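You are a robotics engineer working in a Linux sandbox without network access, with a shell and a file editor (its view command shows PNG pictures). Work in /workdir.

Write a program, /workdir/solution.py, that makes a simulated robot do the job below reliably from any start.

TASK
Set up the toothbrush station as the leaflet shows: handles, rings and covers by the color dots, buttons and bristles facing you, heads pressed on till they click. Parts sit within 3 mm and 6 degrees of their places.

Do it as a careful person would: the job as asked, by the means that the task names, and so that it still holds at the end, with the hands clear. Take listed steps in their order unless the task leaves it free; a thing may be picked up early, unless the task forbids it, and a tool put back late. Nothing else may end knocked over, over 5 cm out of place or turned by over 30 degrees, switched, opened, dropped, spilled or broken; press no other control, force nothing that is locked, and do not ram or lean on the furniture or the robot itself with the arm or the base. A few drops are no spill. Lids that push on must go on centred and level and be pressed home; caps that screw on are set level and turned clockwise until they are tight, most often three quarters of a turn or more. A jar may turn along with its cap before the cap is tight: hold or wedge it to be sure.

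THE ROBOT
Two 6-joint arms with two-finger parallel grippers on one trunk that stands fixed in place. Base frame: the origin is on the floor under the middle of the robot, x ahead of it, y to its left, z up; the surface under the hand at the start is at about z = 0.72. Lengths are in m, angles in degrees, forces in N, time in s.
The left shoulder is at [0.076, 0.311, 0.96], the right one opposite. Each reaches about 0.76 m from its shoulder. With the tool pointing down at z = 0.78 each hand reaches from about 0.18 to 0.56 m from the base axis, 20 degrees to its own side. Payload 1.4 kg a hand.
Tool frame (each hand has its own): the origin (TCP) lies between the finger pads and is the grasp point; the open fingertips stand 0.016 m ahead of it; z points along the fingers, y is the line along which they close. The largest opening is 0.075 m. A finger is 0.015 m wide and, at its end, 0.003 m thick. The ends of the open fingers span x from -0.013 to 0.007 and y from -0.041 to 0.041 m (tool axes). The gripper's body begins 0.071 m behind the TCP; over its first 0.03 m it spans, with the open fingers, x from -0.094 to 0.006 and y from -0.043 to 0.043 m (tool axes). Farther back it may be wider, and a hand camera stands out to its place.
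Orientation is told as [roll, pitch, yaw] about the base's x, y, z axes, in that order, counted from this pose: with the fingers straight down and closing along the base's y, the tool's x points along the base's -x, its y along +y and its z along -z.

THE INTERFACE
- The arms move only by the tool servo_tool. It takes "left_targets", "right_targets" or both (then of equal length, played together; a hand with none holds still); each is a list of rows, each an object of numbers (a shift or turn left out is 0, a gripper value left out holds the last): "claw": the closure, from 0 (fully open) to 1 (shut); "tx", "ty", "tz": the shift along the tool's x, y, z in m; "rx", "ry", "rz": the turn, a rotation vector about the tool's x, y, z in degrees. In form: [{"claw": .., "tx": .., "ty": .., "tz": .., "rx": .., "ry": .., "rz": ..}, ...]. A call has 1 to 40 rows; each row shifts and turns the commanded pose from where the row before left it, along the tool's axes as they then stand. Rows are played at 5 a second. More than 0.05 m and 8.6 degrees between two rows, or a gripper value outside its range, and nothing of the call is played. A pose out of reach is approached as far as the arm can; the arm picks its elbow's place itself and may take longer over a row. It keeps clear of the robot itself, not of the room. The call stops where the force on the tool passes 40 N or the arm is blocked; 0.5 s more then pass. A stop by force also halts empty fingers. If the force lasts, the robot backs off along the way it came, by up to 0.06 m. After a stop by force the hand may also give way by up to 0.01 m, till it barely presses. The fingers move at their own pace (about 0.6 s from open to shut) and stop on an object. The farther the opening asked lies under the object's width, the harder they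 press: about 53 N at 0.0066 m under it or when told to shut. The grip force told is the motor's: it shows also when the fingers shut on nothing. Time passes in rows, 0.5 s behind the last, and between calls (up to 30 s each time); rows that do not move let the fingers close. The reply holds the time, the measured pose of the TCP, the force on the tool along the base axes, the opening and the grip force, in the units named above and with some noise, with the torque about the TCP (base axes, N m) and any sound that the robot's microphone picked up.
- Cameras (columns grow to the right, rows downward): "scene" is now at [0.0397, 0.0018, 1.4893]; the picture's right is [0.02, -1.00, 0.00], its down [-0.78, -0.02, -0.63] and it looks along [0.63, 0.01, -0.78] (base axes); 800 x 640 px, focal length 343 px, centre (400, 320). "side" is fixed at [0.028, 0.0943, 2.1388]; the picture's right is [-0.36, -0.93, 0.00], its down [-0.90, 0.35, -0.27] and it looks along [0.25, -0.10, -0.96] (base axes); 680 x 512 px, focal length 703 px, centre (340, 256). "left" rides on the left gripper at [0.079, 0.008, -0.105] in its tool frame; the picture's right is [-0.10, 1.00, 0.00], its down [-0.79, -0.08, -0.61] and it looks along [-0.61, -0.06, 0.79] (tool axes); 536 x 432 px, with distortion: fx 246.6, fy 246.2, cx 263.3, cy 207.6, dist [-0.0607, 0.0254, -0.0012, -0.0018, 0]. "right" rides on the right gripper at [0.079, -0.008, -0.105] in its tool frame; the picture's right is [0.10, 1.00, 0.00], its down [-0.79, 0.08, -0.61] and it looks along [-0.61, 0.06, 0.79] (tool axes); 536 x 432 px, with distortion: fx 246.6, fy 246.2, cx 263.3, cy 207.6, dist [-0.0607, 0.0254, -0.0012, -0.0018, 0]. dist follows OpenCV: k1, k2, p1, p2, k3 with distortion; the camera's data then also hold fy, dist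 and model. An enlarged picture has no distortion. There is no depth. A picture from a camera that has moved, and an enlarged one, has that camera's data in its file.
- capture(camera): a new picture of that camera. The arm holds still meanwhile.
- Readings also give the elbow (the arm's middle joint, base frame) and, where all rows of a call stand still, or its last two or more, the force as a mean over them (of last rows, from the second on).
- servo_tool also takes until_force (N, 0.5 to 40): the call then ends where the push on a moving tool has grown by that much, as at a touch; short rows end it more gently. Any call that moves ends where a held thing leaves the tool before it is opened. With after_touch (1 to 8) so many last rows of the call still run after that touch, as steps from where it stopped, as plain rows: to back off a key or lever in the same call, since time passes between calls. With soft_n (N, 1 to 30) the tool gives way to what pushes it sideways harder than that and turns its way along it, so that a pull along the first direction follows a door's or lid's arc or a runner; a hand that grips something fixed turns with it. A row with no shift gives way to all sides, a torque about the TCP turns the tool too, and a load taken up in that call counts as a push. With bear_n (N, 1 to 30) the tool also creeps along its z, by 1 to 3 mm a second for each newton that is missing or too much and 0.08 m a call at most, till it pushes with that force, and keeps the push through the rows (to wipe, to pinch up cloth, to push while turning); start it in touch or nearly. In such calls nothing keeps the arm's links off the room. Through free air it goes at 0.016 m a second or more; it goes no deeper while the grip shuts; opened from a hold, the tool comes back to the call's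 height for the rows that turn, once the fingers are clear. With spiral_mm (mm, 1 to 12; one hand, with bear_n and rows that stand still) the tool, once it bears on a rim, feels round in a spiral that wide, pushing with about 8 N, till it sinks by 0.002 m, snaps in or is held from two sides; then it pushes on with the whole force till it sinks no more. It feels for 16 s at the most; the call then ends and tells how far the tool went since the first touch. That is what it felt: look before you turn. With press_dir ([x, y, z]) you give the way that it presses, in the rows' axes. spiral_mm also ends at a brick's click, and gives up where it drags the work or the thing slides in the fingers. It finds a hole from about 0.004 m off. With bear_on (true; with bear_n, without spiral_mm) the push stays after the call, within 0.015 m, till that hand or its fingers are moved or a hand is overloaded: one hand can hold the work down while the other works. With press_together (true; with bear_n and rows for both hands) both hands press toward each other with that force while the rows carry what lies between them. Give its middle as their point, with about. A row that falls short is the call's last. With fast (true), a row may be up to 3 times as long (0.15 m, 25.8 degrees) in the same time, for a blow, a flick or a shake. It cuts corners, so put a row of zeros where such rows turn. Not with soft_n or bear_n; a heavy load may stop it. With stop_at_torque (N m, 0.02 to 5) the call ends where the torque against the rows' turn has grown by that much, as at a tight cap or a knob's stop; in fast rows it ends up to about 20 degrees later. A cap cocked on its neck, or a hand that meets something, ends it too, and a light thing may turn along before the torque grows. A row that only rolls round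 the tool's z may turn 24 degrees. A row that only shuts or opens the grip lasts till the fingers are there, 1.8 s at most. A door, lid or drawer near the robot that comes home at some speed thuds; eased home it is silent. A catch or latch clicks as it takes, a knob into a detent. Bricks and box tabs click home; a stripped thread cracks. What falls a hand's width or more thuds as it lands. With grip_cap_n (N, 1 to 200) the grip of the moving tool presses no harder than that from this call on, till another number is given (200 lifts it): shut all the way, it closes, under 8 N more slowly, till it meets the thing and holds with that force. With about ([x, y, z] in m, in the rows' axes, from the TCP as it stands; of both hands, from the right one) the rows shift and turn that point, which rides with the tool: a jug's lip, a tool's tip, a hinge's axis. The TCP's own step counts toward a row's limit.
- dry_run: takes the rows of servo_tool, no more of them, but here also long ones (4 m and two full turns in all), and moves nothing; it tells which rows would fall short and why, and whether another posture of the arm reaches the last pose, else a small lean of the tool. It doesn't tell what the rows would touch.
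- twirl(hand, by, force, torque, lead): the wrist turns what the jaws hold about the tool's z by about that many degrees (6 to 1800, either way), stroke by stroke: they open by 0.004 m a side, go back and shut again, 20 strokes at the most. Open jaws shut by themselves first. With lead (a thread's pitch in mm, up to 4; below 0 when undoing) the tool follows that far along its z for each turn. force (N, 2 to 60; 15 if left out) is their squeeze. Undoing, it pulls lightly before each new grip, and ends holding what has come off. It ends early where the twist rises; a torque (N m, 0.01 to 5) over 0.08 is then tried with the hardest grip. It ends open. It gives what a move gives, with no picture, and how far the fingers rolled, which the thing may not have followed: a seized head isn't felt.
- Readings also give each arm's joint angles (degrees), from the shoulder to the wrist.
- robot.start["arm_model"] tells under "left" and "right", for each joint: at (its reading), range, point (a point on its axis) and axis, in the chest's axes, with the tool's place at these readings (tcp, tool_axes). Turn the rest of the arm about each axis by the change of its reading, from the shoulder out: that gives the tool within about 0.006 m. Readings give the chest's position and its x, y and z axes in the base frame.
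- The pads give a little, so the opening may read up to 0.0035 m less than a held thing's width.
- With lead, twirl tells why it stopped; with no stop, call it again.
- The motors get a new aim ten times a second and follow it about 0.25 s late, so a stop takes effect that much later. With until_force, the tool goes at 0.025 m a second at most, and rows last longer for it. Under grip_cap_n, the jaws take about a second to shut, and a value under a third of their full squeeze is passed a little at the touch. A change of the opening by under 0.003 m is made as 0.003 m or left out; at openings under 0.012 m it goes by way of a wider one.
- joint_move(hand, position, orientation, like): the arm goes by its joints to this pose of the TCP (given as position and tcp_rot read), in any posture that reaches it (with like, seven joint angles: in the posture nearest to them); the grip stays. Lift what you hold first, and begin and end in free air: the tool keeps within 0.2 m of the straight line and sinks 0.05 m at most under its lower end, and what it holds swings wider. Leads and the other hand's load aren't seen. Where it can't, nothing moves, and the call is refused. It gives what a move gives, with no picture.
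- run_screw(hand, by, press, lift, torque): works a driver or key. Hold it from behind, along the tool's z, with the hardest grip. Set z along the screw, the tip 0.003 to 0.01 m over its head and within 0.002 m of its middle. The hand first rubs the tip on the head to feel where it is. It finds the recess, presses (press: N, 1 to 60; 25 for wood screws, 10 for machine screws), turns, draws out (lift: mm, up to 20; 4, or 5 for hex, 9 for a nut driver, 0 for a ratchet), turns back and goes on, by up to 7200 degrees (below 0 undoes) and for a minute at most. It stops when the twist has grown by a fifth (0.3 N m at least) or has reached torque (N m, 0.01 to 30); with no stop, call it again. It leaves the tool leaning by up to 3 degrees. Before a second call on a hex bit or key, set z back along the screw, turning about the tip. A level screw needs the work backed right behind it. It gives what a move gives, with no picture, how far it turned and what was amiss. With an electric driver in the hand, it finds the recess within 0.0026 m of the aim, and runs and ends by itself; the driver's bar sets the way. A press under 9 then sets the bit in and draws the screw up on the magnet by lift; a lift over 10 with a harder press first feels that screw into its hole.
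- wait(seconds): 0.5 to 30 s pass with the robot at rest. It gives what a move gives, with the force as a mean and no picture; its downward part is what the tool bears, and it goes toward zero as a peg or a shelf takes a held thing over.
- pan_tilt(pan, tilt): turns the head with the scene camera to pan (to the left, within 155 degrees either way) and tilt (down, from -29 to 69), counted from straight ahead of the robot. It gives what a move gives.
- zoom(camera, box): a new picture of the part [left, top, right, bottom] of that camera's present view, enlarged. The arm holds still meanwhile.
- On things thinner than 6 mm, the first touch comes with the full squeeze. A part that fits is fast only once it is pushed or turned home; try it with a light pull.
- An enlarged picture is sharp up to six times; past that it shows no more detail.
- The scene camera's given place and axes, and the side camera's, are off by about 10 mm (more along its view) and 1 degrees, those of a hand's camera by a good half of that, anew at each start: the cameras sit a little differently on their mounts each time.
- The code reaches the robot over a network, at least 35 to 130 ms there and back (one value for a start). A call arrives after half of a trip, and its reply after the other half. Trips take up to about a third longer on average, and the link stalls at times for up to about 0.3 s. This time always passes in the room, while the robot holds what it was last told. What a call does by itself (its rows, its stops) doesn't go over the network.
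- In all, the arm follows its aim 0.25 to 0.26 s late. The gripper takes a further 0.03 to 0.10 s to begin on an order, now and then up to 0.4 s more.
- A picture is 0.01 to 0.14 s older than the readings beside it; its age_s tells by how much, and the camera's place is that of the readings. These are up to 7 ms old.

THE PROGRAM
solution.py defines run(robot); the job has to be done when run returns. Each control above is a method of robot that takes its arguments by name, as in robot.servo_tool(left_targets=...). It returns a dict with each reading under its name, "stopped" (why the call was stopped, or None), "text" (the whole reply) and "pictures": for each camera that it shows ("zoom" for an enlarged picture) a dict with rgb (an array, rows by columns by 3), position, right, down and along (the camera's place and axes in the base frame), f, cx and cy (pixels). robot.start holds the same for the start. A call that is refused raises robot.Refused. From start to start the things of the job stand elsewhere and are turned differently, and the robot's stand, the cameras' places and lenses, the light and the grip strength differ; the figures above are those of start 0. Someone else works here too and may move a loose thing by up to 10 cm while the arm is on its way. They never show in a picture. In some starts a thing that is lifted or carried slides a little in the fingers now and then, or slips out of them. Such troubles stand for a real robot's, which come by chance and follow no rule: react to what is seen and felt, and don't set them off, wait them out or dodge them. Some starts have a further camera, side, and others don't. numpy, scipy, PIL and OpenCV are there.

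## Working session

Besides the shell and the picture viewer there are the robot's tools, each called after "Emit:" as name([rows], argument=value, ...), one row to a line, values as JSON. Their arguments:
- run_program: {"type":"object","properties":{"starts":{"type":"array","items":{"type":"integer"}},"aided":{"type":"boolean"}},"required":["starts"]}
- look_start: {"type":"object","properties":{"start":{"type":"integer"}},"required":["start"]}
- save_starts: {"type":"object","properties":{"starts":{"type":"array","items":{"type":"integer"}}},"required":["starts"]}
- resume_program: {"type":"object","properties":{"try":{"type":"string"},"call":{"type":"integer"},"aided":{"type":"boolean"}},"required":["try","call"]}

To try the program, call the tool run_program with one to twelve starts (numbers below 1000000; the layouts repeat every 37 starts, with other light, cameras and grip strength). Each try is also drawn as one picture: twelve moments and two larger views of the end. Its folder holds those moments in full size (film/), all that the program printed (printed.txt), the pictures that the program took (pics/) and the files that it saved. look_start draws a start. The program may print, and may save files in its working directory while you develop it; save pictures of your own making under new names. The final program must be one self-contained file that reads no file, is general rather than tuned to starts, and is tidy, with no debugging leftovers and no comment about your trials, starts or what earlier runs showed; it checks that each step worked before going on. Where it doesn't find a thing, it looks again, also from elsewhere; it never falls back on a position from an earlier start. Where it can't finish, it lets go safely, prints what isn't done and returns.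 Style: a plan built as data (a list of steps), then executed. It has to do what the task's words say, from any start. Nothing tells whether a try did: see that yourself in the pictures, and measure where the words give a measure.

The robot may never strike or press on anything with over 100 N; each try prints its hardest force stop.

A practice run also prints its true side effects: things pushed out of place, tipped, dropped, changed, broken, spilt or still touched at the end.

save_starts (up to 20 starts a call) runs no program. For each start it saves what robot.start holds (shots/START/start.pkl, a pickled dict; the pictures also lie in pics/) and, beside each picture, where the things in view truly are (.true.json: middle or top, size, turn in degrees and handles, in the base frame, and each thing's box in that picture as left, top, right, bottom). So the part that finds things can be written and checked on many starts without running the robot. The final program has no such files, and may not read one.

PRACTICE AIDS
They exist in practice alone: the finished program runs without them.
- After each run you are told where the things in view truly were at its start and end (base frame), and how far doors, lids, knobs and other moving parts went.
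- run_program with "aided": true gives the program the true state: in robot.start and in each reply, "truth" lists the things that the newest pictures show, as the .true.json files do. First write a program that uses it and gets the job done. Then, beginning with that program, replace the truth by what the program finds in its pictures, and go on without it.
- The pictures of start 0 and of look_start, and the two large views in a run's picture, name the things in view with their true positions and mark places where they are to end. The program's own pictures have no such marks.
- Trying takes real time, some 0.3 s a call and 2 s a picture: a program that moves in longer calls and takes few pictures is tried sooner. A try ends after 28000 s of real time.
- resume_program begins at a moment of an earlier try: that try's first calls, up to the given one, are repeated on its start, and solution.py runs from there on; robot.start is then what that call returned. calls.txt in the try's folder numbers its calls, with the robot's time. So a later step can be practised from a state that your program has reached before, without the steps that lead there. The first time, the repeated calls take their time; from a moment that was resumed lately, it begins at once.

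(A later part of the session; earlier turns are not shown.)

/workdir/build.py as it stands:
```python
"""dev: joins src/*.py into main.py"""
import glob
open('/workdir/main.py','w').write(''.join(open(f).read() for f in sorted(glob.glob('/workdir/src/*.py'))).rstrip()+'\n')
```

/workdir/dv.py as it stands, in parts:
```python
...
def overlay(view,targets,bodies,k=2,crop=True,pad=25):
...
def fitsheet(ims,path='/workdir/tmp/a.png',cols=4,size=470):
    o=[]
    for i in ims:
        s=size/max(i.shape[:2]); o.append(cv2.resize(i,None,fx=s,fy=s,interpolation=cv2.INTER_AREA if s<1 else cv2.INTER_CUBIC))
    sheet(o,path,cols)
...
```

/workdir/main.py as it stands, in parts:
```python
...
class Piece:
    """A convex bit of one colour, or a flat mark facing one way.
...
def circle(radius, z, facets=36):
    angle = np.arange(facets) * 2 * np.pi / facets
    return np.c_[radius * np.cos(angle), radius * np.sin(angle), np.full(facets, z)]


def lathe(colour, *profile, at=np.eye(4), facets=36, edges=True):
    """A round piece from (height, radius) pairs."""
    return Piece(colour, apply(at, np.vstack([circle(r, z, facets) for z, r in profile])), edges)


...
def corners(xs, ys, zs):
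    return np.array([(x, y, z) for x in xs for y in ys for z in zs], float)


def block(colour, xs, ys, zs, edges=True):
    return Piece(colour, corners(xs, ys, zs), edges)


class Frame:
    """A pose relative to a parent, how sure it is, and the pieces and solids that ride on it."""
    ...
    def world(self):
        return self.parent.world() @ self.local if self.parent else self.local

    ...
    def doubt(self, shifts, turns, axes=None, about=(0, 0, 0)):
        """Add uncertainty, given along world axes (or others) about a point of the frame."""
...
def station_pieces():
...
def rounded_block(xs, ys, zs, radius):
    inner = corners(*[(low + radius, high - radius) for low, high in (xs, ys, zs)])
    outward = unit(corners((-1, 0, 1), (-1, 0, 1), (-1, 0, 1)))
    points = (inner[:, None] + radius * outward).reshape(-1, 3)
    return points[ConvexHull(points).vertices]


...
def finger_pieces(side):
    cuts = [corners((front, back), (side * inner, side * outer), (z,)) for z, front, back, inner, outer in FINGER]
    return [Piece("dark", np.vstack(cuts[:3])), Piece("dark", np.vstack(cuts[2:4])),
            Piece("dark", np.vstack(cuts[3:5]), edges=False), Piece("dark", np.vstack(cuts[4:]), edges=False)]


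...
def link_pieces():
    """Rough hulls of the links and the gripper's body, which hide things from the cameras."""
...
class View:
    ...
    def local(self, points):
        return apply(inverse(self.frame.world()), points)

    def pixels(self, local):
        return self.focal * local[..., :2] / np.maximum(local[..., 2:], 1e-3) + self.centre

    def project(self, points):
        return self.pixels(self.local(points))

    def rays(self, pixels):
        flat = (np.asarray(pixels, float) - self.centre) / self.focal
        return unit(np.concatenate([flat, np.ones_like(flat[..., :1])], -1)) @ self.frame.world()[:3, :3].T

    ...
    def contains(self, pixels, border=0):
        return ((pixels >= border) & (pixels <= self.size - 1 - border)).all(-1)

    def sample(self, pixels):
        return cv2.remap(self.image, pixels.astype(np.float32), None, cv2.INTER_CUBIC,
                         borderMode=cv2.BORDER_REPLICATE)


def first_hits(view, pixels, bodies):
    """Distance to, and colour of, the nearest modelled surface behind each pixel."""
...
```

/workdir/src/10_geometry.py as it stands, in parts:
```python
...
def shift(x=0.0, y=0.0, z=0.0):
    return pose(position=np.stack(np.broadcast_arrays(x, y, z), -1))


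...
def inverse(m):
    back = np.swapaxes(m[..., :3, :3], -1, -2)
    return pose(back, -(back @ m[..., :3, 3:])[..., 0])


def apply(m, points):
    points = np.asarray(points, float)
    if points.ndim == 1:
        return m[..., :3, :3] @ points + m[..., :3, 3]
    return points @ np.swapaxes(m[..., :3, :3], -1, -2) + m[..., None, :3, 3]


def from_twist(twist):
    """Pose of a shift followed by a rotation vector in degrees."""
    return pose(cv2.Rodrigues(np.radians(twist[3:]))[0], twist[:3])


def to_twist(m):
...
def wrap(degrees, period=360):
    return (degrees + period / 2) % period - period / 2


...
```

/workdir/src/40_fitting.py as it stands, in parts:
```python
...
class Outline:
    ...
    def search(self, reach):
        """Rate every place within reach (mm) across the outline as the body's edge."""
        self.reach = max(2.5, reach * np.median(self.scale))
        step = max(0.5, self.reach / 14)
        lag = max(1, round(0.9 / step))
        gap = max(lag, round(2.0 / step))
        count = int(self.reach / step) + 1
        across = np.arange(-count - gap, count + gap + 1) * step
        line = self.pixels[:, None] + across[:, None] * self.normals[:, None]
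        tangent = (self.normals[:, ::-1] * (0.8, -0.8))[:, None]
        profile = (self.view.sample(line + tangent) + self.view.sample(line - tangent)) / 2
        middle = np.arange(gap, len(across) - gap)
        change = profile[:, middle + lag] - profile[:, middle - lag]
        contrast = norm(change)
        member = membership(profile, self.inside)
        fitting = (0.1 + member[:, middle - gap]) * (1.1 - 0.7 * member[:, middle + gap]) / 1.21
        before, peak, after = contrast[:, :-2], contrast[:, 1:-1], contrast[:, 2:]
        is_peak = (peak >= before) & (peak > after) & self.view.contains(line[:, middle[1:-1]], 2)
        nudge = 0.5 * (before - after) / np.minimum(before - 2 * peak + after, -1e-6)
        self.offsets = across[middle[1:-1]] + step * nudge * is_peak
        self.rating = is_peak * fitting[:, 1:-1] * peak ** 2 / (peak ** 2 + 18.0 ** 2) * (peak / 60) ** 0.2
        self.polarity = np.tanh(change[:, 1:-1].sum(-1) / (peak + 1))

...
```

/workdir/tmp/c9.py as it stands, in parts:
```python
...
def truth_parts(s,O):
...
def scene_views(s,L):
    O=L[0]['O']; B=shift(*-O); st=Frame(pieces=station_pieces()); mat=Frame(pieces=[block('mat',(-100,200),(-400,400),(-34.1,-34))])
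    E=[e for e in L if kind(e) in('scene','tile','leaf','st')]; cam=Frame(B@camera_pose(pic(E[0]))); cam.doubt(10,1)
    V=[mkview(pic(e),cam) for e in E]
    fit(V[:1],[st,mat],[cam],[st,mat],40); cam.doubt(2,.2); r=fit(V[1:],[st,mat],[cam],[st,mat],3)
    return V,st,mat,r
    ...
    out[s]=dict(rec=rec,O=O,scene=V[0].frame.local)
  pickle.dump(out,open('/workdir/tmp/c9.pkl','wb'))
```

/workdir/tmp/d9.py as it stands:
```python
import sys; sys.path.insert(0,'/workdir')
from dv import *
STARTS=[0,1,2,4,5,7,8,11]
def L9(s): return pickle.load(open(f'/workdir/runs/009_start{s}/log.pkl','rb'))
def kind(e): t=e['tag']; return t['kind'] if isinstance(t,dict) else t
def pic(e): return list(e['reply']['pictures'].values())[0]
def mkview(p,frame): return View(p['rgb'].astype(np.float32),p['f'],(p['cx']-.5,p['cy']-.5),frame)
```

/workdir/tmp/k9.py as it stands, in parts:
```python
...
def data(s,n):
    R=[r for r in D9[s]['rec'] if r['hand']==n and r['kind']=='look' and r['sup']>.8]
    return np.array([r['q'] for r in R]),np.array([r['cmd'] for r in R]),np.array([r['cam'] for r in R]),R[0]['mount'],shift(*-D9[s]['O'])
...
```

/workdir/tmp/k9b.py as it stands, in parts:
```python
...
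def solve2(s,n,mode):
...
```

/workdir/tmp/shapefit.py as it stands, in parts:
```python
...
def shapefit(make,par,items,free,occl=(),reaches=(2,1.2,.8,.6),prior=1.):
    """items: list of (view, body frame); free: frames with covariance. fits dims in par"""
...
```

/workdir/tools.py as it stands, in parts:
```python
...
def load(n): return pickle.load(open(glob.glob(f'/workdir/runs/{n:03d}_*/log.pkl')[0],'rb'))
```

View /workdir/tmp/a.png

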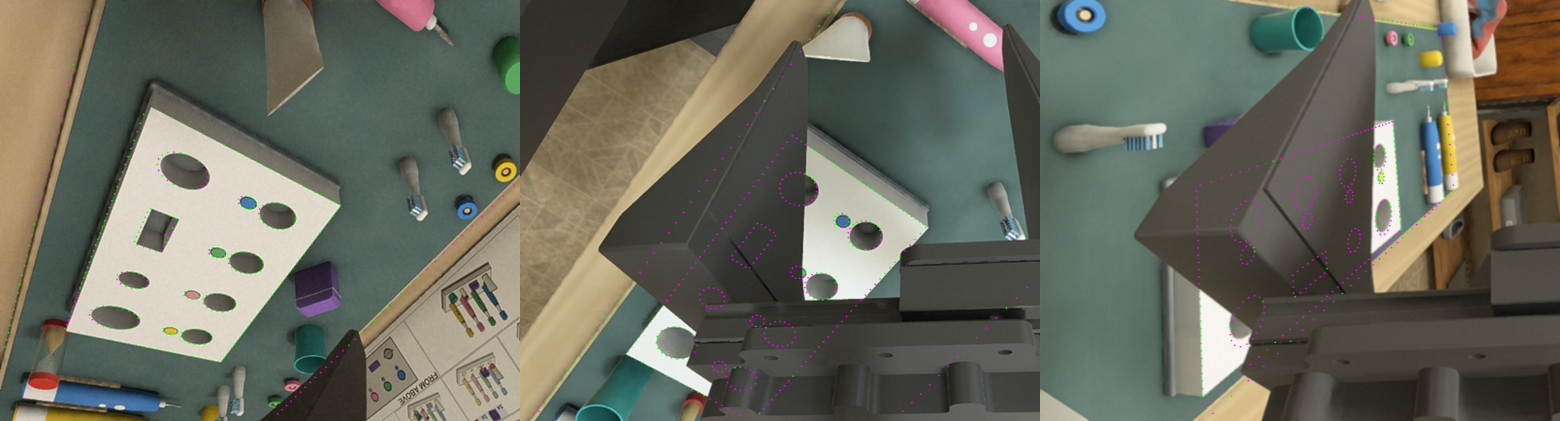

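```bash
cd /workdir/tmp
cat > col9.py <<'EOF'
from c9 import *
D9=pickle.load(open('/workdir/tmp/c9.pkl','rb')); rng=np.random.default_rng(0); out=[]; PARTS={}
for s in STARTS:
    L=L9(s); O=L[0]['O']; V,st,mat,r=scene_views(s,L); parts=truth_parts(s,O)
    table=Frame(pieces=[block('wood',(-150,205),(-415,590),(-47,-46),edges=False)]); bodies=[st,mat,table]+parts
    for p in parts:
        if p.kind!='head': p.doubt((1.5,1.5,.3),(0,0,3 if p.kind in('tube','case') else 0)); fit(V[1:4],[p],[p],bodies,2)
    PARTS[s]=parts
    views=[('scene',v,[]) for v in V[1:4]]
    for r in D9[s]['rec']:
        if r['sup']>.9 and np.sqrt(np.trace(r['cov'][:3,:3]))<.8:
            tool=Frame(r['cam']@inverse(r['mount'])); big=Frame(parent=tool,pieces=[block('dot',(-110,20),(y-35,y+35),(-70,28)) for y in(-45,45)]+[block('dot',(-110,20),(-90,90),(-110,-50))])
            views.append((r['hand'],mkview(pic(L[r['i']]),Frame(r['cam'])),[big]))
    for cam,v,extra in views:
        P=[apply(p.world(),pc.centre+rng.uniform(-.6,.6,(25,3))*np.ptp(pc.points,axis=0)) for p in parts for pc in p.pieces]+[rng.uniform((-65,-130,0),(65,130,0),(150,3)),rng.uniform((-150,-420,-34),(200,500,-34),(200,3))]
        P=np.vstack(P); l=v.local(P); u=v.pixels(l); k=(l[:,2]>40)&v.contains(u,3); u=u[k]; rad=np.maximum(2,(1.5 if cam=='scene' else 3)*v.focal/l[k,2])[:,None]
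        c=np.array([first_hits(v,u+rad*d,bodies+extra)[1] for d in((0,0),(1,0),(-1,0),(0,1),(0,-1))]); k=(c==c[0]).all(0)&(c[0]>=0)&(c[0]!=COLOURS.index('dot'))
        d=first_hits(v,u,bodies+extra)[0]; hit=v.frame.world()[:3,3]+v.rays(u)*np.where(np.isfinite(d),d,0)[:,None]
        top=(abs(hit[:,2])<.2)&(abs(hit[:,0])<65)&(abs(hit[:,1])<130)
        if k.sum(): out.append(dict(s=s,cam=cam,c=c[0][k],rgb=v.sample(u[k][None])[0],top=top[k]))
pickle.dump(out,open('col9.pkl','wb')); pickle.dump(PARTS,open('parts9.pkl','wb'))
EOF
time python col9.py; cat > col9b.py <<'EOF'
from d9 import *
C=pickle.load(open('col9.pkl','rb')); I=COLOURS.index; G={}
for s in STARTS:
    o=''
    for cam in('scene','left','right'):
        E=[e for e in C if e['s']==s and e['cam']==cam]; c=np.concatenate([e['c'] for e in E]); rgb=np.vstack([e['rgb'] for e in E]); top=np.concatenate([e['top'] for e in E])
        w=rgb[(c==I('white'))&top]; mt=np.median(rgb[c==I('mat')],0); wm=np.median(w,0); G[s,cam]=(wm/wm.mean(),mt/mt.mean())
        o+=' | w %s %3.0f clip %.1f mat %s %3.0f'%((wm/wm.mean()).round(2),wm.mean(),(w.max(1)>250).mean(),(mt/mt.mean()).round(2),mt.mean())
    print(s,o)
ref=np.median([b/a for a,b in G.values()],0); print('mat/white',ref)
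for mode in('white','mat'):
  print(mode)
  rgb=np.vstack([e['rgb']/(G[e['s'],e['cam']][0] if mode=='white' else G[e['s'],e['cam']][1]/ref) for e in C]).clip(0,400).astype(np.float32); c=np.concatenate([e['c'] for e in C])
  lev=np.concatenate([np.full(len(e['c']),np.median(e['rgb'][e['c']==I('mat')].max(1)) if (e['c']==I('mat')).sum()>3 else np.nan) for e in C])
  h=cv2.cvtColor(rgb[None],cv2.COLOR_RGB2HSV)[0]
  for k,n in enumerate(COLOURS):
    x=h[c==k]
    if len(x)<10: continue
    m=np.degrees(np.angle(np.exp(1j*np.radians(x[:,0])).mean()))%360; p=(3,15,50,85,97)
    print('%8s %6d H'%(n,len(x)),(m+np.percentile(wrap(x[:,0]-m),p)).round(0),'S',np.percentile(x[:,1],p).round(2),'V',np.percentile(x[:,2],p).round(0),'V/mat',np.nanpercentile(x[:,2]/lev[c==k],(3,50,97)).round(1))
EOF
python col9b.py
```

```text
0  | w [1.   1.01 0.99] 238 clip 0.0 mat [0.84 1.09 1.06]  97 | w [0.93 1.03 1.04] 244 clip 0.8 mat [0.76 1.09 1.15] 108 | w [0.99 1.01 1.  ] 235 clip 0.2 mat [0.85 1.09 1.06]  99
1  | w [1.06 1.01 0.94] 204 clip 0.0 mat [0.91 1.09 1.  ]  83 | w [1.02 1.01 0.98] 221 clip 0.0 mat [0.87 1.09 1.04]  92 | w [1.   1.02 0.98] 167 clip 0.0 mat [0.84 1.1  1.06]  67
2  | w [1. 1. 1.] 255 clip 1.0 mat [0.87 1.09 1.04] 108 | w [1.   1.01 0.99] 238 clip 0.2 mat [0.87 1.09 1.04] 103 | w [1.03 1.   0.97] 230 clip 0.0 mat [0.9  1.08 1.02]  95
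4  | w [1.03 1.01 0.96] 246 clip 0.7 mat [0.91 1.1  0.99] 104 | w [1.05 1.01 0.94] 230 clip 0.3 mat [0.93 1.1  0.97] 101 | w [1.04 1.01 0.95] 210 clip 0.0 mat [0.92 1.1  0.99]  87
5  | w [1.02 1.01 0.97] 242 clip 0.1 mat [0.88 1.09 1.02]  95 | w [1.03 1.01 0.95] 225 clip 0.0 mat [0.89 1.1  1.  ]  93 | w [1.03 1.01 0.96] 220 clip 0.0 mat [0.9 1.1 1. ]  90
7  | w [1.   1.   0.99] 254 clip 1.0 mat [0.92 1.09 0.99] 110 | w [1.04 1.01 0.95] 214 clip 0.0 mat [0.91 1.09 1.  ]  88 | w [1.04 1.01 0.95] 226 clip 0.2 mat [0.91 1.09 1.  ]  95
8  | w [1.01 1.01 0.98] 245 clip 0.0 mat [0.85 1.08 1.07] 102 | w [1. 1. 1.] 208 clip 0.0 mat [0.84 1.08 1.08]  89 | w [0.99 1.   1.01] 250 clip 0.7 mat [0.82 1.07 1.1 ] 108
11  | w [1.   1.01 0.99] 244 clip 0.2 mat [0.88 1.1  1.03] 101 | w [1.02 1.01 0.97] 251 clip 0.9 mat [0.89 1.09 1.01] 108 | w [1.03 1.03 0.94] 247 clip 1.0 mat [0.96 1.08 0.96] 106
mat/white [0.87 1.08 1.05]
white
    blue   4324 H [191. 209. 212. 214. 216.] S [0.18 0.46 0.61 0.68 0.75] V [ 43.  66. 133. 201. 227.] V/mat [0.4 1.3 2. ]
   green   4051 H [ 87. 119. 129. 137. 154.] S [0.19 0.35 0.44 0.52 0.6 ] V [ 37.  53.  85. 160. 204.] V/mat [0.4 0.8 1.8]
    pink   4020 H [328. 336. 341. 349. 369.] S [0.15 0.31 0.39 0.44 0.49] V [ 45.  77. 126. 218. 249.] V/mat [0.5 1.2 2.2]
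  yellow   4514 H [44. 48. 49. 52. 80.] S [0.19 0.54 0.73 0.81 0.87] V [ 53.  85. 149. 218. 252.] V/mat [0.5 1.4 2.2]
  purple   4592 H [244. 255. 263. 269. 281.] S [0.16 0.28 0.39 0.43 0.46] V [ 43.  59.  90. 165. 209.] V/mat [0.4 0.8 1.9]
     red   2240 H [-2.  3.  5.  7. 24.] S [0.17 0.55 0.67 0.73 0.78] V [ 59. 100. 148. 206. 238.] V/mat [0.6 1.4 2.2]
    teal   3844 H [ 94. 168. 173. 178. 182.] S [0.2  0.46 0.57 0.61 0.65] V [ 42.  54.  71. 100. 134.] V/mat [0.4 0.7 1.2]
  orange    721 H [22. 23. 25. 27. 42.] S [0.19 0.62 0.73 0.78 0.82] V [ 46.  65.  84. 104. 131.] V/mat [0.5 0.8 1.1]
   white  55834 H [-81.  22.  66. 210. 237.] S [0.   0.01 0.03 0.09 0.16] V [ 78. 116. 210. 247. 259.] V/mat [0.8 2.  2.5]
   steel    185 H [ 45.  60. 112. 167. 184.] S [0.03 0.05 0.1  0.2  0.26] V [ 51.  73. 107. 150. 206.] V/mat [0.5 1.  1.8]
 bristle   6773 H [ 61. 180. 201. 205. 213.] S [0.02 0.06 0.28 0.39 0.5 ] V [ 50.  77. 125. 193. 245.] V/mat [0.5 1.2 2.2]
    sand   1414 H [23. 36. 43. 46. 51.] S [0.28 0.36 0.4  0.45 0.5 ] V [ 69.  90. 125. 164. 188.] V/mat [0.8 1.2 1.7]
    hole   8897 H [ 20.  39. 122. 179. 209.] S [0.02 0.04 0.15 0.74 0.87] V [ 28.  43.  75. 122. 222.] V/mat [0.3 0.7 2. ]
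     mat  16698 H [ 96. 161. 172. 182. 191.] S [0.11 0.17 0.2  0.23 0.28] V [ 54.  79. 104. 122. 140.] V/mat [0.5 1.  1.2]
    wood   3277 H [27. 35. 37. 39. 41.] S [0.16 0.25 0.31 0.34 0.38] V [108. 145. 185. 214. 243.] V/mat [1.1 1.8 2.2]
mat
    blue   4324 H [187. 209. 212. 213. 215.] S [0.17 0.45 0.61 0.67 0.73] V [ 43.  65. 133. 202. 230.] V/mat [0.4 1.3 2. ]
   green   4051 H [ 83. 121. 129. 134. 152.] S [0.19 0.35 0.44 0.52 0.59] V [ 37.  53.  85. 160. 204.] V/mat [0.4 0.8 1.8]
    pink   4020 H [332. 338. 343. 349. 371.] S [0.16 0.31 0.4  0.44 0.49] V [ 46.  77. 127. 219. 245.] V/mat [0.5 1.2 2.2]
  yellow   4514 H [44. 47. 49. 52. 80.] S [0.19 0.54 0.74 0.81 0.87] V [ 54.  85. 150. 218. 248.] V/mat [0.5 1.4 2.3]
  purple   4592 H [243. 257. 264. 268. 277.] S [0.16 0.27 0.38 0.43 0.46] V [ 43.  58.  89. 166. 209.] V/mat [0.4 0.8 1.8]
     red   2240 H [-0.  4.  5.  7. 26.] S [0.15 0.54 0.68 0.73 0.78] V [ 58.  99. 149. 206. 231.] V/mat [0.6 1.5 2.1]
    teal   3844 H [111. 168. 173. 176. 179.] S [0.2  0.47 0.57 0.61 0.64] V [ 42.  54.  71. 101. 134.] V/mat [0.4 0.7 1.2]
  orange    721 H [22. 24. 25. 27. 43.] S [0.18 0.62 0.73 0.78 0.82] V [ 46.  65.  83. 105. 130.] V/mat [0.5 0.8 1.1]
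   white  55834 H [-73.  25.  52. 191. 222.] S [0.01 0.01 0.05 0.1  0.17] V [ 78. 117. 212. 251. 268.] V/mat [0.8 2.1 2.5]
   steel    185 H [ 37.  50. 106. 169. 182.] S [0.04 0.06 0.09 0.19 0.24] V [ 51.  73. 109. 150. 209.] V/mat [0.5 1.  1.8]
 bristle   6773 H [ 50. 174. 201. 204. 213.] S [0.02 0.06 0.27 0.38 0.48] V [ 50.  77. 125. 194. 248.] V/mat [0.5 1.2 2.2]
    sand   1414 H [24. 39. 43. 46. 50.] S [0.28 0.36 0.4  0.44 0.49] V [ 69.  88. 125. 165. 188.] V/mat [0.7 1.2 1.7]
    hole   8897 H [ 25.  39.  82. 177. 197.] S [0.02 0.04 0.13 0.74 0.87] V [ 28.  43.  74. 121. 223.] V/mat [0.3 0.7 2. ]
     mat  16698 H [ 98. 164. 172. 176. 181.] S [0.12 0.18 0.2  0.22 0.25] V [ 54.  78. 104. 121. 140.] V/mat [0.5 1.  1.2]
    wood   3277 H [32. 35. 37. 39. 42.] S [0.14 0.26 0.31 0.34 0.38] V [110. 148. 185. 215. 234.] V/mat [1.1 1.8 2.2]
real	0m14.003s
user	0m14.755s
sys	0m0.288s
```

```bash
cd /workdir; cat > src/35_colour.py <<'EOF'
# ---------------------------------------------------------------- colours

# Hue, its half width, and the ranges of saturation and brightness under neutral light.
PALETTE = {
    "blue": (212, 13, 0.37, 2, 25, 999), "green": (128, 24, 0.27, 2, 25, 999),
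    "pink": (341, 16, 0.22, 0.55, 25, 999), "yellow": (50, 9, 0.52, 2, 25, 999),
    "purple": (264, 24, 0.20, 2, 25, 999), "red": (5, 10, 0.51, 2, 25, 999),
    "teal": (173, 13, 0.37, 2, 20, 999), "orange": (25, 10, 0.53, 2, 25, 999),
    "white": (0, 999, -1, 0.155, 68, 999), "steel": (0, 999, -1, 0.17, 35, 999),
    "bristle": (204, 17, 0.04, 0.58, 40, 999), "sand": (43, 10, 0.33, 0.54, 40, 999),
    "dark": (0, 999, -1, 0.24, -99, 92), "hole": (0, 999, -1, 2, -99, 135),
    "dot": (0, 999, 0.2, 2, 40, 999), "mat": (172, 24, 0.11, 0.33, 25, 175),
    "wood": (36, 11, 0.18, 0.47, 60, 999),
}
COLOURS = list(PALETTE)
COLOUR_TABLE = np.array(list(PALETTE.values()), np.float32)
MAT_TINT = np.array([0.87, 1.08, 1.05])


def membership(colours, kinds):
    """How well RGB values (rows, columns, 3) fit the palette entries of their rows or cells."""
    hue, saturation, value = np.moveaxis(cv2.cvtColor(np.maximum(colours, 1), cv2.COLOR_RGB2HSV), -1, 0)
    middle, width, pale, vivid, dim, bright = np.moveaxis(COLOUR_TABLE[kinds], -1, 0)
    margins = [(width - abs(wrap(hue - middle))) / 7, (saturation - pale) / 0.08, (vivid - saturation) / 0.08,
               (value - dim) / 30, (bright - value) / 40]
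    return np.clip(0.5 + np.min(margins, 0), 0, 1)


EOF
sed -i 's/member = membership(profile, self.inside)/member = membership(profile, self.inside[:, None])/' src/40_fitting.py; python build.py; cat tmp/shapefit.py; cat tmp/fit4.py | head -40
```

```text
import sys; sys.path.insert(0,'/workdir')
from dv import *
from scipy.optimize import least_squares
def shapefit(make,par,items,free,occl=(),reaches=(2,1.2,.8,.6),prior=1.):
    """items: list of (view, body frame); free: frames with covariance. fits dims in par"""
    keys=list(par); p0=np.array([par[k] for k in keys],float); p=p0.copy(); start=[f.local.copy() for f in free]; st=np.zeros(6*len(free)+1)
    bodies=list({id(b):b for v,b in items}.values())
    def setp(p):
        for b in bodies: b.pieces=make(dict(zip(keys,p)),b)
    for reach in reaches:
        setp(p); O=[Outline(v,b,[b]+list(getattr(v,'occl',occl))) for v,b in items]; O=[o for o in O if len(o.points)>=4]
        for o in O: o.search(reach)
        # derivative of outline wrt params: nearest vertex pair interpolation
        base={id(b):np.vstack([q.points for q in b.pieces]) for b in bodies}; tag=[]
        for o in O:
            eye=apply(inverse(o.body.world()),o.view.frame.world()[:3,3]); I=[];J=[];n=0
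            for q in o.body.pieces:
                if q.edges and q.shows(eye): r=q.rim(eye); I+=list(r+n); J+=list(np.roll(r,-1)+n)
                n+=len(q.points)
            V=base[id(o.body)]; A=V[I]; B=V[J]; t=np.clip(((o.points[:,None]-A)*(B-A)).sum(-1)/np.maximum(((B-A)**2).sum(-1),1e-9),0,1)
            k=norm(A+t[...,None]*(B-A)-o.points[:,None]).argmin(1); tag.append((np.array(I)[k],np.array(J)[k],t[np.arange(len(k)),k][:,None]))
        dV=[]
        for i in range(len(p)):
            q=p.copy(); q[i]+=.01; setp(q); dV.append({id(b):(np.vstack([q.points for q in b.pieces])-base[id(b)])/.01 for b in bodies})
        setp(p); Jp=[]
        for o,(I,J,t) in zip(O,tag):
            u0=o.view.project(apply(o.body.world(),o.points))
            Jp.append(np.stack([((o.view.project(apply(o.body.world(),o.points+.01*(d[id(o.body)][I]*(1-t)+d[id(o.body)][J]*t)))-u0)*o.normals).sum(1)/.01 for d in dV],1))
        dp=np.zeros(len(p))
        for nar in(.4,.3,.2,.15,.15):
            n=len(st); H=np.zeros((n+len(p),)*2); H[n-1,n-1]=1/.3**2
            for i,f in enumerate(free): H[6*i:6*i+6,6*i:6*i+6]=np.linalg.inv(f.covariance+1e-6*np.eye(6))
            H[n:,n:]=np.eye(len(p))/prior**2; g=-H@np.r_[st,p+dp-p0]; rs=[]
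            for o,jp in zip(O,Jp):
                mv,J=o.linearise(free); mv=mv+jp@dp; w=np.maximum(o.reach*nar,2*o.noise()); off,r,pol=o.choose(mv,w[:,None]); J[:,-1]=pol; J=np.c_[J,jp]
                W=r/(1+(2*(off-mv)/w)**2)**2*np.minimum(1,o.spacing/4)/o.noise()**2; H+=J.T@(J*W[:,None]); g+=J.T@(W*(off-mv-pol*st[-1])); rs.append(np.median(abs(off-mv)/o.scale))
            d=np.linalg.solve(H,g); st+=d[:n]; dp+=d[n:]
            for i,f in enumerate(free): f.local=start[i]@from_twist(st[6*i:6*i+6])
        p=p+dp
    setp(p); sd=np.sqrt(np.diag(np.linalg.inv(H)))[n:]
    print(' '.join(f'{k}={a:.2f}({s:.2f})' for k,a,s in zip(keys,p,sd)),'bias',st[-1].round(2),'res',np.array(rs))
    return dict(zip(keys,p))
from shapefit import *
from scen2 import views,OO
import cal0
ims=[]
V={s:views(s) for s in(0,3,11)}
def leaf(p,b): return [Piece('white',corners((0,.5),(-p['w'],p['w']),(p['z0'],p['l']))@turn(Y,p['lean'])[:3,:3].T)]
from scipy.optimize import least_squares
def tri(vs,uv):
    return least_squares(lambda x:np.concatenate([v.project(x)-u for v,u in zip(vs,uv)]),[300.,0,0]).x
k=680/640
print('leaf TL',tri(V[0],[(335,221),((782-640)*k,(584-516)*k)]),'TR',tri(V[0],[(501,225),((982-640)*k,(521-516)*k)]))
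print('basket',tri(V[0],[(565,352),((1101-640)*k,(647-516)*k)]),tri(V[0],[(553,285),((1063-640)*k,(543-516)*k)]))
print('platform',tri(V[0],[(662,515),((1205-640)*k,(821-516)*k)]), V[0][0].on_level((147,498),134),V[0][0].on_level((662,515),134))
items=[];free=[];par=dict(w=211,z0=3,l=297,lean=24)
for s in V:
    b=Frame(shift(232,0,-46)); b.doubt((10,10,.1),(.01,.01,1)); b.pieces=leaf(par,b); free.append(b); items+=[(v,b) for v in V[s]]
shapefit(leaf,par,items,free,reaches=(25,15,8,5,3),prior=10); print([to_twist(f.local) for f in free])
ims+=[overlay(v,[b],[b]) for v,b in items[:4]]
def basket(p,b): 
    r=p['r']; return [Piece('white',np.vstack([circle(r,z,16)+(x,y,0) for x in(p['x0']+r,p['x1']-r) for y in(p['y0']+r,p['y1']-r) for z in(-46,p['z'])]))]
par=dict(x0=105,x1=385,y0=-595,y1=-425,z=25,r=22); b=Frame(); b.pieces=basket(par,b); items=[(v,b) for s in V for v in V[s]]
shapefit(basket,par,items,[],reaches=(20,12,8,5,3),prior=15); ims+=[overlay(v,[b],[b]) for v,b in items[:4]]
L5=load(5)
ims+=[L5[i]['pic']['rgb'] for i in (51,53,55)]
fitsheet(ims,cols=4,size=400)
```

```bash
cd /workdir/tmp; cat > f9.py <<'EOF'
from k9b import *
from shapefit import shapefit
from c9 import truth_parts
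C=pickle.load(open('col9.pkl','rb')); G={}
for s in STARTS:
    for cam in('scene','left','right'):
        E=[e for e in C if e['s']==s and e['cam']==cam]; c=np.concatenate([e['c'] for e in E]); rgb=np.vstack([e['rgb'] for e in E]); mt=np.median(rgb[c==COLOURS.index('mat')],0); G[s,cam]=(MAT_TINT/(mt/mt.mean())).astype(np.float32)
pickle.dump(G,open('gain9.pkl','wb'))
MO={}
for s in STARTS:
    for n in SIDES:
        x,e,cam=solve2(s,n,'none'); MO[s,n]=data(s,n)[3]@from_twist(x[12:18]); print(s,n[0],x[12:18].round(1),end=' |')
pickle.dump(MO,open('mount9.pkl','wb'))
EOF
python f9.py; cat > f9b.py <<'EOF'
from d9 import *
from shapefit import shapefit
G=pickle.load(open('gain9.pkl','rb')); MO=pickle.load(open('mount9.pkl','rb'))
def make(p,b):
    F=np.array([[p['z0'],p['f0'],p['b0'],0,p['o0']],[p['z1'],p['f1'],p['b1'],0,p['o1']],[-6,p['f2'],p['b2'],p['i2'],p['o2']],[-30,p['f3'],p['b3'],p['i3'],p['o3']],[-45,p['f4'],p['b4'],p['i4'],p['o4']],[-54,6.4,-94,3,24],[-70,6.4,-94,3,24]])
    m.FINGER=F; return finger_pieces(b.side)
par=dict(z0=16,f0=5.2,b0=-4.6,o0=2,z1=14.8,f1=6,b1=-5.9,o1=2.7,f2=6,b2=-24,i2=.1,o2=6,f3=6.2,b3=-46,i3=1.9,o3=14.7,f4=6.4,b4=-67,i4=2.8,o4=21)
items=[];free=[];sets=[]
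for s in STARTS:
    L=L9(s)
    for n in SIDES:
        cam=Frame(MO[s,n]); cam.doubt(1.,.12); cam.doubt(0,(0,0,1.5),about=apply(inverse(MO[s,n]),np.array([-44.,0,0]))); free.append(cam); body=Frame(pieces=link_pieces()[-1])
        for e in [e for e in L if kind(e)=='finger' and e['tag']['hand']==n][:3]:
            v=mkview(pic(e),cam); v.image=v.image*G[s,n]; w=e['tag']['reply'][n+'_grip_width']*1e3; fs=[]
            for side in(1,-1): f=Frame(shift(y=side*w/2)); f.side=side; f.pieces=make(par,f); fs.append(f); items.append((v,f))
            v.occl=fs+[body]; sets.append((v,fs,body))
p=shapefit(make,par,items,free,reaches=(4,2.5,1.5,1,.7,.5),prior=1.)
print(np.array([to_twist(f.local@inverse(M)) for f,M in zip(free,MO.values())]).round(1)[:8])
fitsheet([overlay(v,fs,fs+[b]) for v,fs,b in sets[:2]+sets[4:6]+sets[20:22]],cols=3,size=560)
EOF
time python f9b.py | cut -c1-700
```

```text
0 l [ 2.7 -0.6 -2.  -0.4 -0.  -0.2] |0 r [-3.7 -0.2 -7.8  0.1  0.  -0.1] |1 l [-2.5 -4.4  3.   0.2 -0.4  0.1] |1 r [-0.4  0.  -7.4  0.5 -0.4 -0. ] |2 l [ 4.7 -1.7  3.4  0.6 -0.3 -0.4] |2 r [-2.2  0.8  9.9  0.3 -0.4  0.1] |4 l [  4.3  -0.2 -12.    0.2  -0.3  -0.4] |4 r [ 2.6  5.1 -9.7  0.  -0.5 -0.1] |5 l [ 1.9 -0.9  7.5  0.1  0.4  0.3] |5 r [-7.6 -0.1 -2.4  0.7 -0.1  0.3] |7 l [ 7.5  9.2 -7.7  0.4  0.2 -0.2] |7 r [ 1.3  2.   0.8  0.7 -0.1 -0. ] |8 l [-1.3 -1.4 -0.1 -0.1 -0.1  0.1] |8 r [ 0.2  3.6 -6.3  0.7  0.   0.1] |11 l [-0.3 -0.2  5.7 -0.1 -0.3 -0.2] |11 r [ 3.3  4.2 -8.3  0.5 -0.2 -0. ] |z0=14.93(0.12) f0=4.85(0.75) b0=-4.00(0.76) o0=2.00(1.00) z1=14.52(0.21) f1=6.29(0.24) b1=-6.58(0.28) o1=2.70(0.04) f2=5.34(0.23) b2=-22.88(0.24) i2=0.12(0.02) o2=6.90(0.05) f3=6.01(0.23) b3=-46.17(0.30) i3=2.04(0.04) o3=14.88(0.08) f4=6.40(1.00) b4=-67.00(1.00) i4=2.80(1.00) o4=21.00(1.00) bias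 -0.1 res [0.07 0.05 0.09 0.07 0.23 0.09 0.06 0.1  0.12 0.13 0.13 0.19 0.08 0.07 0.08 0.06 0.13 0.08 0.08 0.05 0.06 0.08 0.09 0.16 0.08 0.06 0.11 0.09 0.22 0.09 0.06 0.07 0.1  0.09 0.1  0.14 0.08 0.07 0.1
 0.09 0.2  0.07 0.07 0.07 0.12 0.09 0.18 0.12 0.08 0.07 0.14 0.08 0.23 0.14 0.06 0.12 0.12 0.19 0.17 0.16 0.09 0.08 0.16 0.09 0.18 0.08 0.07 0.08 0.1  0.14 0.14 0.14 0.1  0.06 0.13 0.1  0.15 0.15
 0.07 0.08 0.08 0.15 0.16 0.11 0.1  0.16 0.11 0.08 0.06 0.11 0.14 0.09 0.08 0.1  0.13 0.13]
[[-0.2  0.5 -0.5  0.  -0.   0.4]
 [ 0.   0.6 -0.7 -0.  -0.   0.7]
 [-0.2 -0.3 -0.3  0.  -0.  -0.4]
 [ 0.3  0.2 -0.9 -0.  -0.   0.2]
 [ 0.1  0.2 -0.6 -0.  -0.1  0.2]
 [-0.2 -0.7 -0.3 -0.  -0.1 -0.8]
 [ 0.1  0.1 -0.1  0.  -0.   0. ]
 [-0.3 -0.  -0.8 -0.  -0.   0. ]]
real	0m7.192s
user	0m8.176s
sys	0m0.360s
```

View /workdir/tmp/a.png

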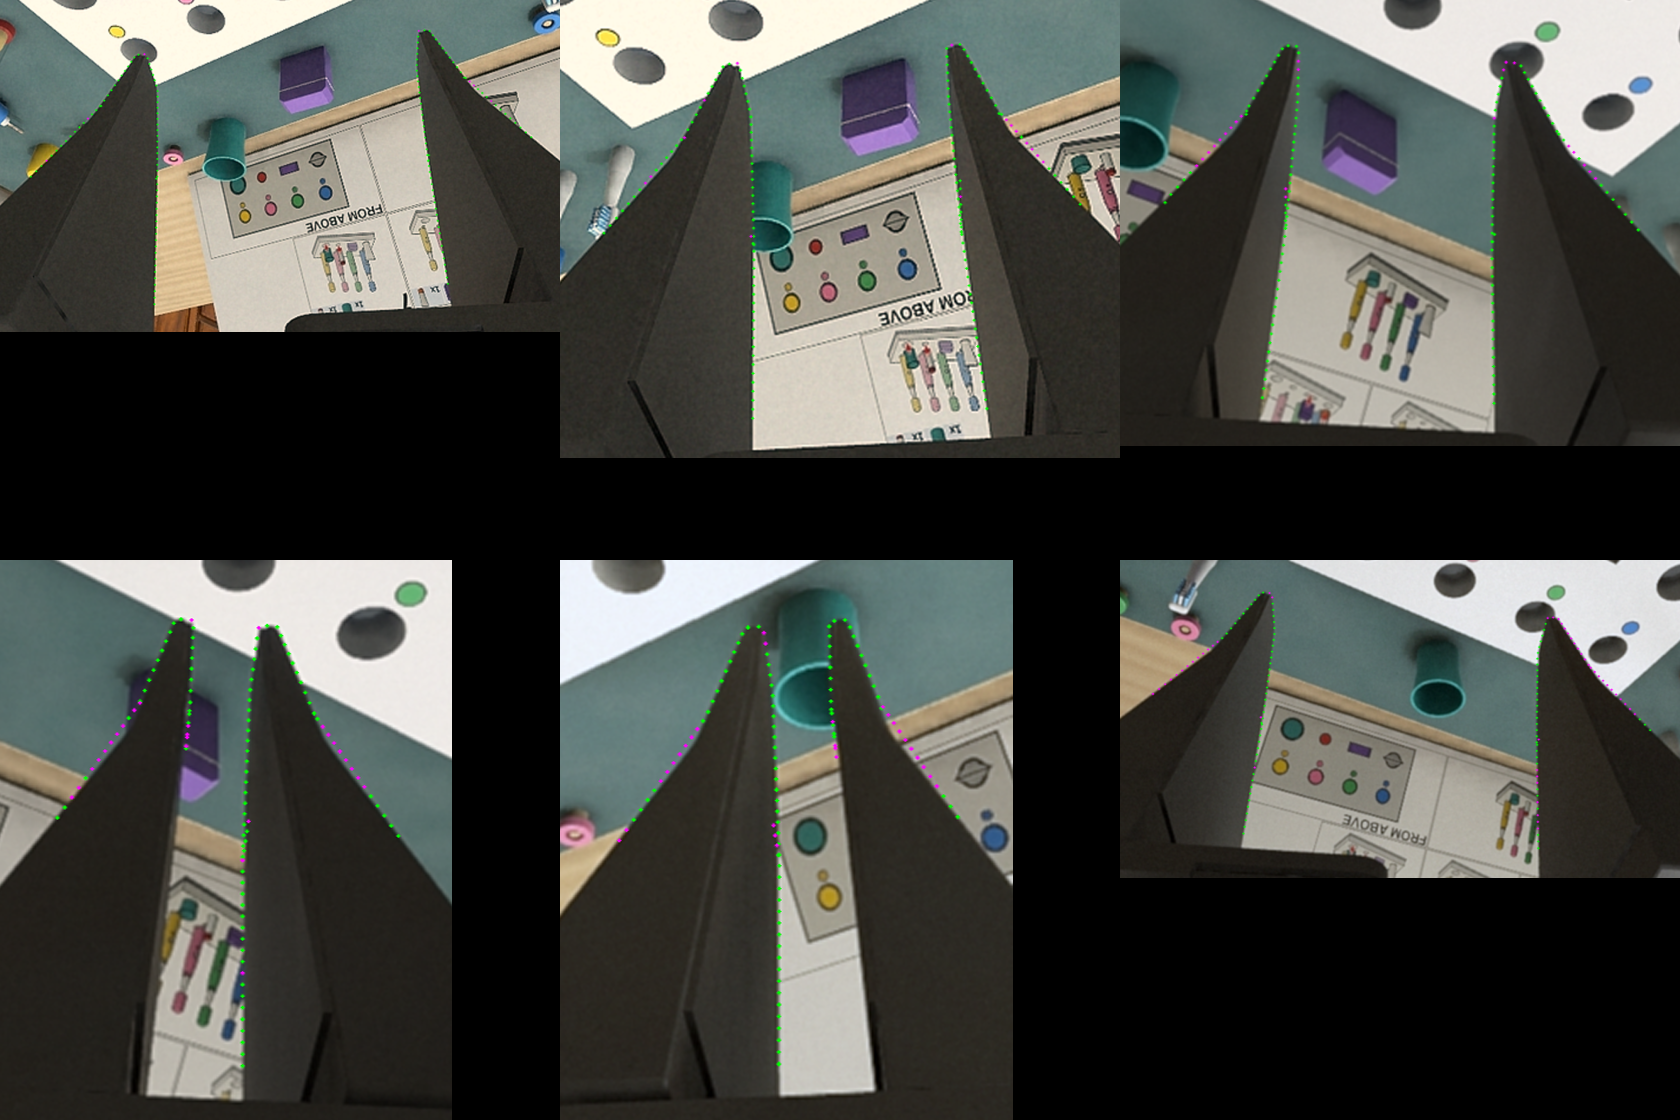

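```bash
cd /workdir/tmp; sed -i "s/\[-6,p\['f2'\]/[p['z2'],p['f2']/; s/f2=6,b2=-24,i2=.1,o2=6,/z2=-11,f2=6,b2=-28.5,i2=.3,o2=7,/; s/^fitsheet.*//; s/cam.doubt(1.,.12)/cam.doubt(.6,.1)/" f9b.py; python f9b.py | cut -c1-330 | grep -v "^ 0\.\|^ \[" ; cat > h9.py <<'EOF'
from c9 import *
from shapefit import shapefit
G=pickle.load(open('gain9.pkl','rb')); MO=pickle.load(open('mount9.pkl','rb')); D9=pickle.load(open('c9.pkl','rb')); PARTS=pickle.load(open('parts9.pkl','rb'))
def hand_views(s):
    L=L9(s); out=[]; st=Frame(pieces=station_pieces()); mat=Frame(pieces=[block('mat',(-100,200),(-400,400),(-34.1,-34))])
    for r in D9[s]['rec']:
        if r['sup']>.9 and np.sqrt(np.trace(r['cov'][:3,:3]))<.7:
            v=mkview(pic(L[r['i']]),Frame(r['cam'])); v.image=v.image*G[s,r['hand']]; tool=Frame(r['cam']@inverse(MO[s,r['hand']]),pieces=link_pieces()[-1]); w=r['reply'][r['hand']+'_grip_width']*500
            v.occl=[tool]+[Frame(shift(y=k*w),tool,finger_pieces(k)) for k in(1,-1)]+PARTS[s]+[st]; v.frame.doubt(1,.2); fit([v],[st],[v.frame],v.occl+[mat],1.5); out.append(v)
    V=scene_views(s,L)[0][1:4]
    for v in V: v.image=v.image*G[s,'scene']; v.occl=PARTS[s]+[st]
    return out+V
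VV={s:hand_views(s) for s in (0,2,5,11)}
def run(kind,make,par,yaw,z=.01,n=4):
    items=[];free=[]
    for s,V in VV.items():
        for b in [b for b in PARTS[s] if b.kind==kind]:
            b.covariance=np.zeros((6,6)); b.doubt((2,2,z),(.01,.01,yaw)); free.append(b)
            c=apply(b.world(),np.array([0,0,30.])); W=[v for v in V if v.local(c)[2]>30 and v.contains(v.project(c),15)]
            W.sort(key=lambda v:-v.focal/v.local(c)[2]); items+=[(v,b) for v in W[:12]]
    p=shapefit(make,par,items,free,reaches=(2.5,1.5,1,.8),prior=1.5)
    return [overlay(v,[b],v.occl,k=3,pad=10) for v,b in sorted(items,key=lambda t:-t[0].focal/t[0].local(t[1].world()[:3,3])[2])[:n]],free
def head(p,b): return [lathe('white',(p['z0'],p['r0']-.6),(p['z0']+.7,p['r0']),(p['z1'],p['r0']),(20,p['r2'])),lathe('white',(20,p['r2']),(48,p['r3'])),
    Piece('white',rounded_block((p['x0'],p['x1']),(-p['w'],p['w']),(46,p['top']),2.2)),block('bristle',(p['bx'],p['x0']),(-p['bw'],p['bw']),(p['b0'],p['b1']))]
ims,fr=run('head',head,dict(z0=0,r0=7.25,z1=14,r2=6,r3=3.6,x0=-1,x1=4.6,w=5.7,top=67.5,bx=-7.85,bw=4.3,b0=49.8,b1=65.2),3); print(np.array([to_twist(f.local) for f in fr[:4]])[:,[0,1,5]].ravel())
def tube(p,b): return [lathe('orange',(0,p['r']-.8),(.8,p['r']),(p['c'],p['r'])),Piece('white',np.vstack([circle(p['rb'],p['c']),corners((-p['t'],p['t']),(-p['w'],p['w']),(p['top'],))]))]
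ims+=run('tube',tube,dict(r=14,c=22,rb=13.5,t=.6,w=20.4,top=99),5)[0]
def floss(p,b): return [Piece('purple',np.vstack([corners((-p['t'],p['t']),(-p['w'],p['w']),(0,p['z'])),corners((-p['t2'],p['t2']),(-p['w2'],p['w2']),(p['top'],))]))]
ims+=run('case',floss,dict(t=7.9,w=19.6,z=45,t2=7.5,w2=15.5,top=50),5)[0]
fitsheet(ims,cols=6,size=300)
EOF
python h9.py | sed 's/ res .*//' | grep -v "^ *0\.[0-9]* "
```

```text
z0=15.39(0.16) f0=5.12(0.99) b0=-4.36(0.98) o0=2.00(1.00) z1=15.27(0.21) f1=6.17(0.18) b1=-7.84(0.23) o1=2.76(0.04) z2=-10.46(0.18) f2=5.69(0.16) b2=-27.34(0.19) i2=0.47(0.02) o2=7.57(0.04) f3=6.39(0.17) b3=-46.68(0.28) i3=2.09(0.04) o3=14.88(0.09) f4=6.40(1.00) b4=-67.00(1.00) i4=2.80(1.00) o4=21.00(1.00) bias -0.06 res [0.05 0
[[-0.1  0.5 -0.   0.  -0.   0.4]
z0=1.18(0.09) r0=7.41(0.02) z1=13.64(0.29) r2=6.35(0.03) r3=3.59(0.04) x0=0.23(0.08) x1=4.76(0.08) w=5.69(0.02) top=67.97(0.08) bx=-6.97(0.06) bw=3.93(0.02) b0=50.37(0.07) b1=65.87(0.07) bias 0.03
 1.19 1.11 0.43 0.48 0.39 0.96 1.22 1.24 1.23 0.38 0.64 0.56 0.59 0.46 0.53 0.3  0.65 0.56 0.64 0.59 1.   0.19 0.18 0.19 0.52 0.34 0.22 0.3  0.52 0.65 0.58 0.59 0.85 0.61 0.74 0.41 0.39 0.63 0.33
[ 104.36  232.44   -0.9   104.67  180.21   -2.21  104.37 -180.56    0.36  104.83 -232.71   -0.28]
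r=13.30(0.04) c=26.20(0.16) rb=13.31(0.04) t=0.61(0.05) w=19.64(0.09) top=101.78(0.12) bias 0.0
t=7.15(0.06) w=19.44(0.04) z=46.59(0.30) t2=5.74(0.08) w2=15.99(0.10) top=53.71(0.05) bias -0.04
```

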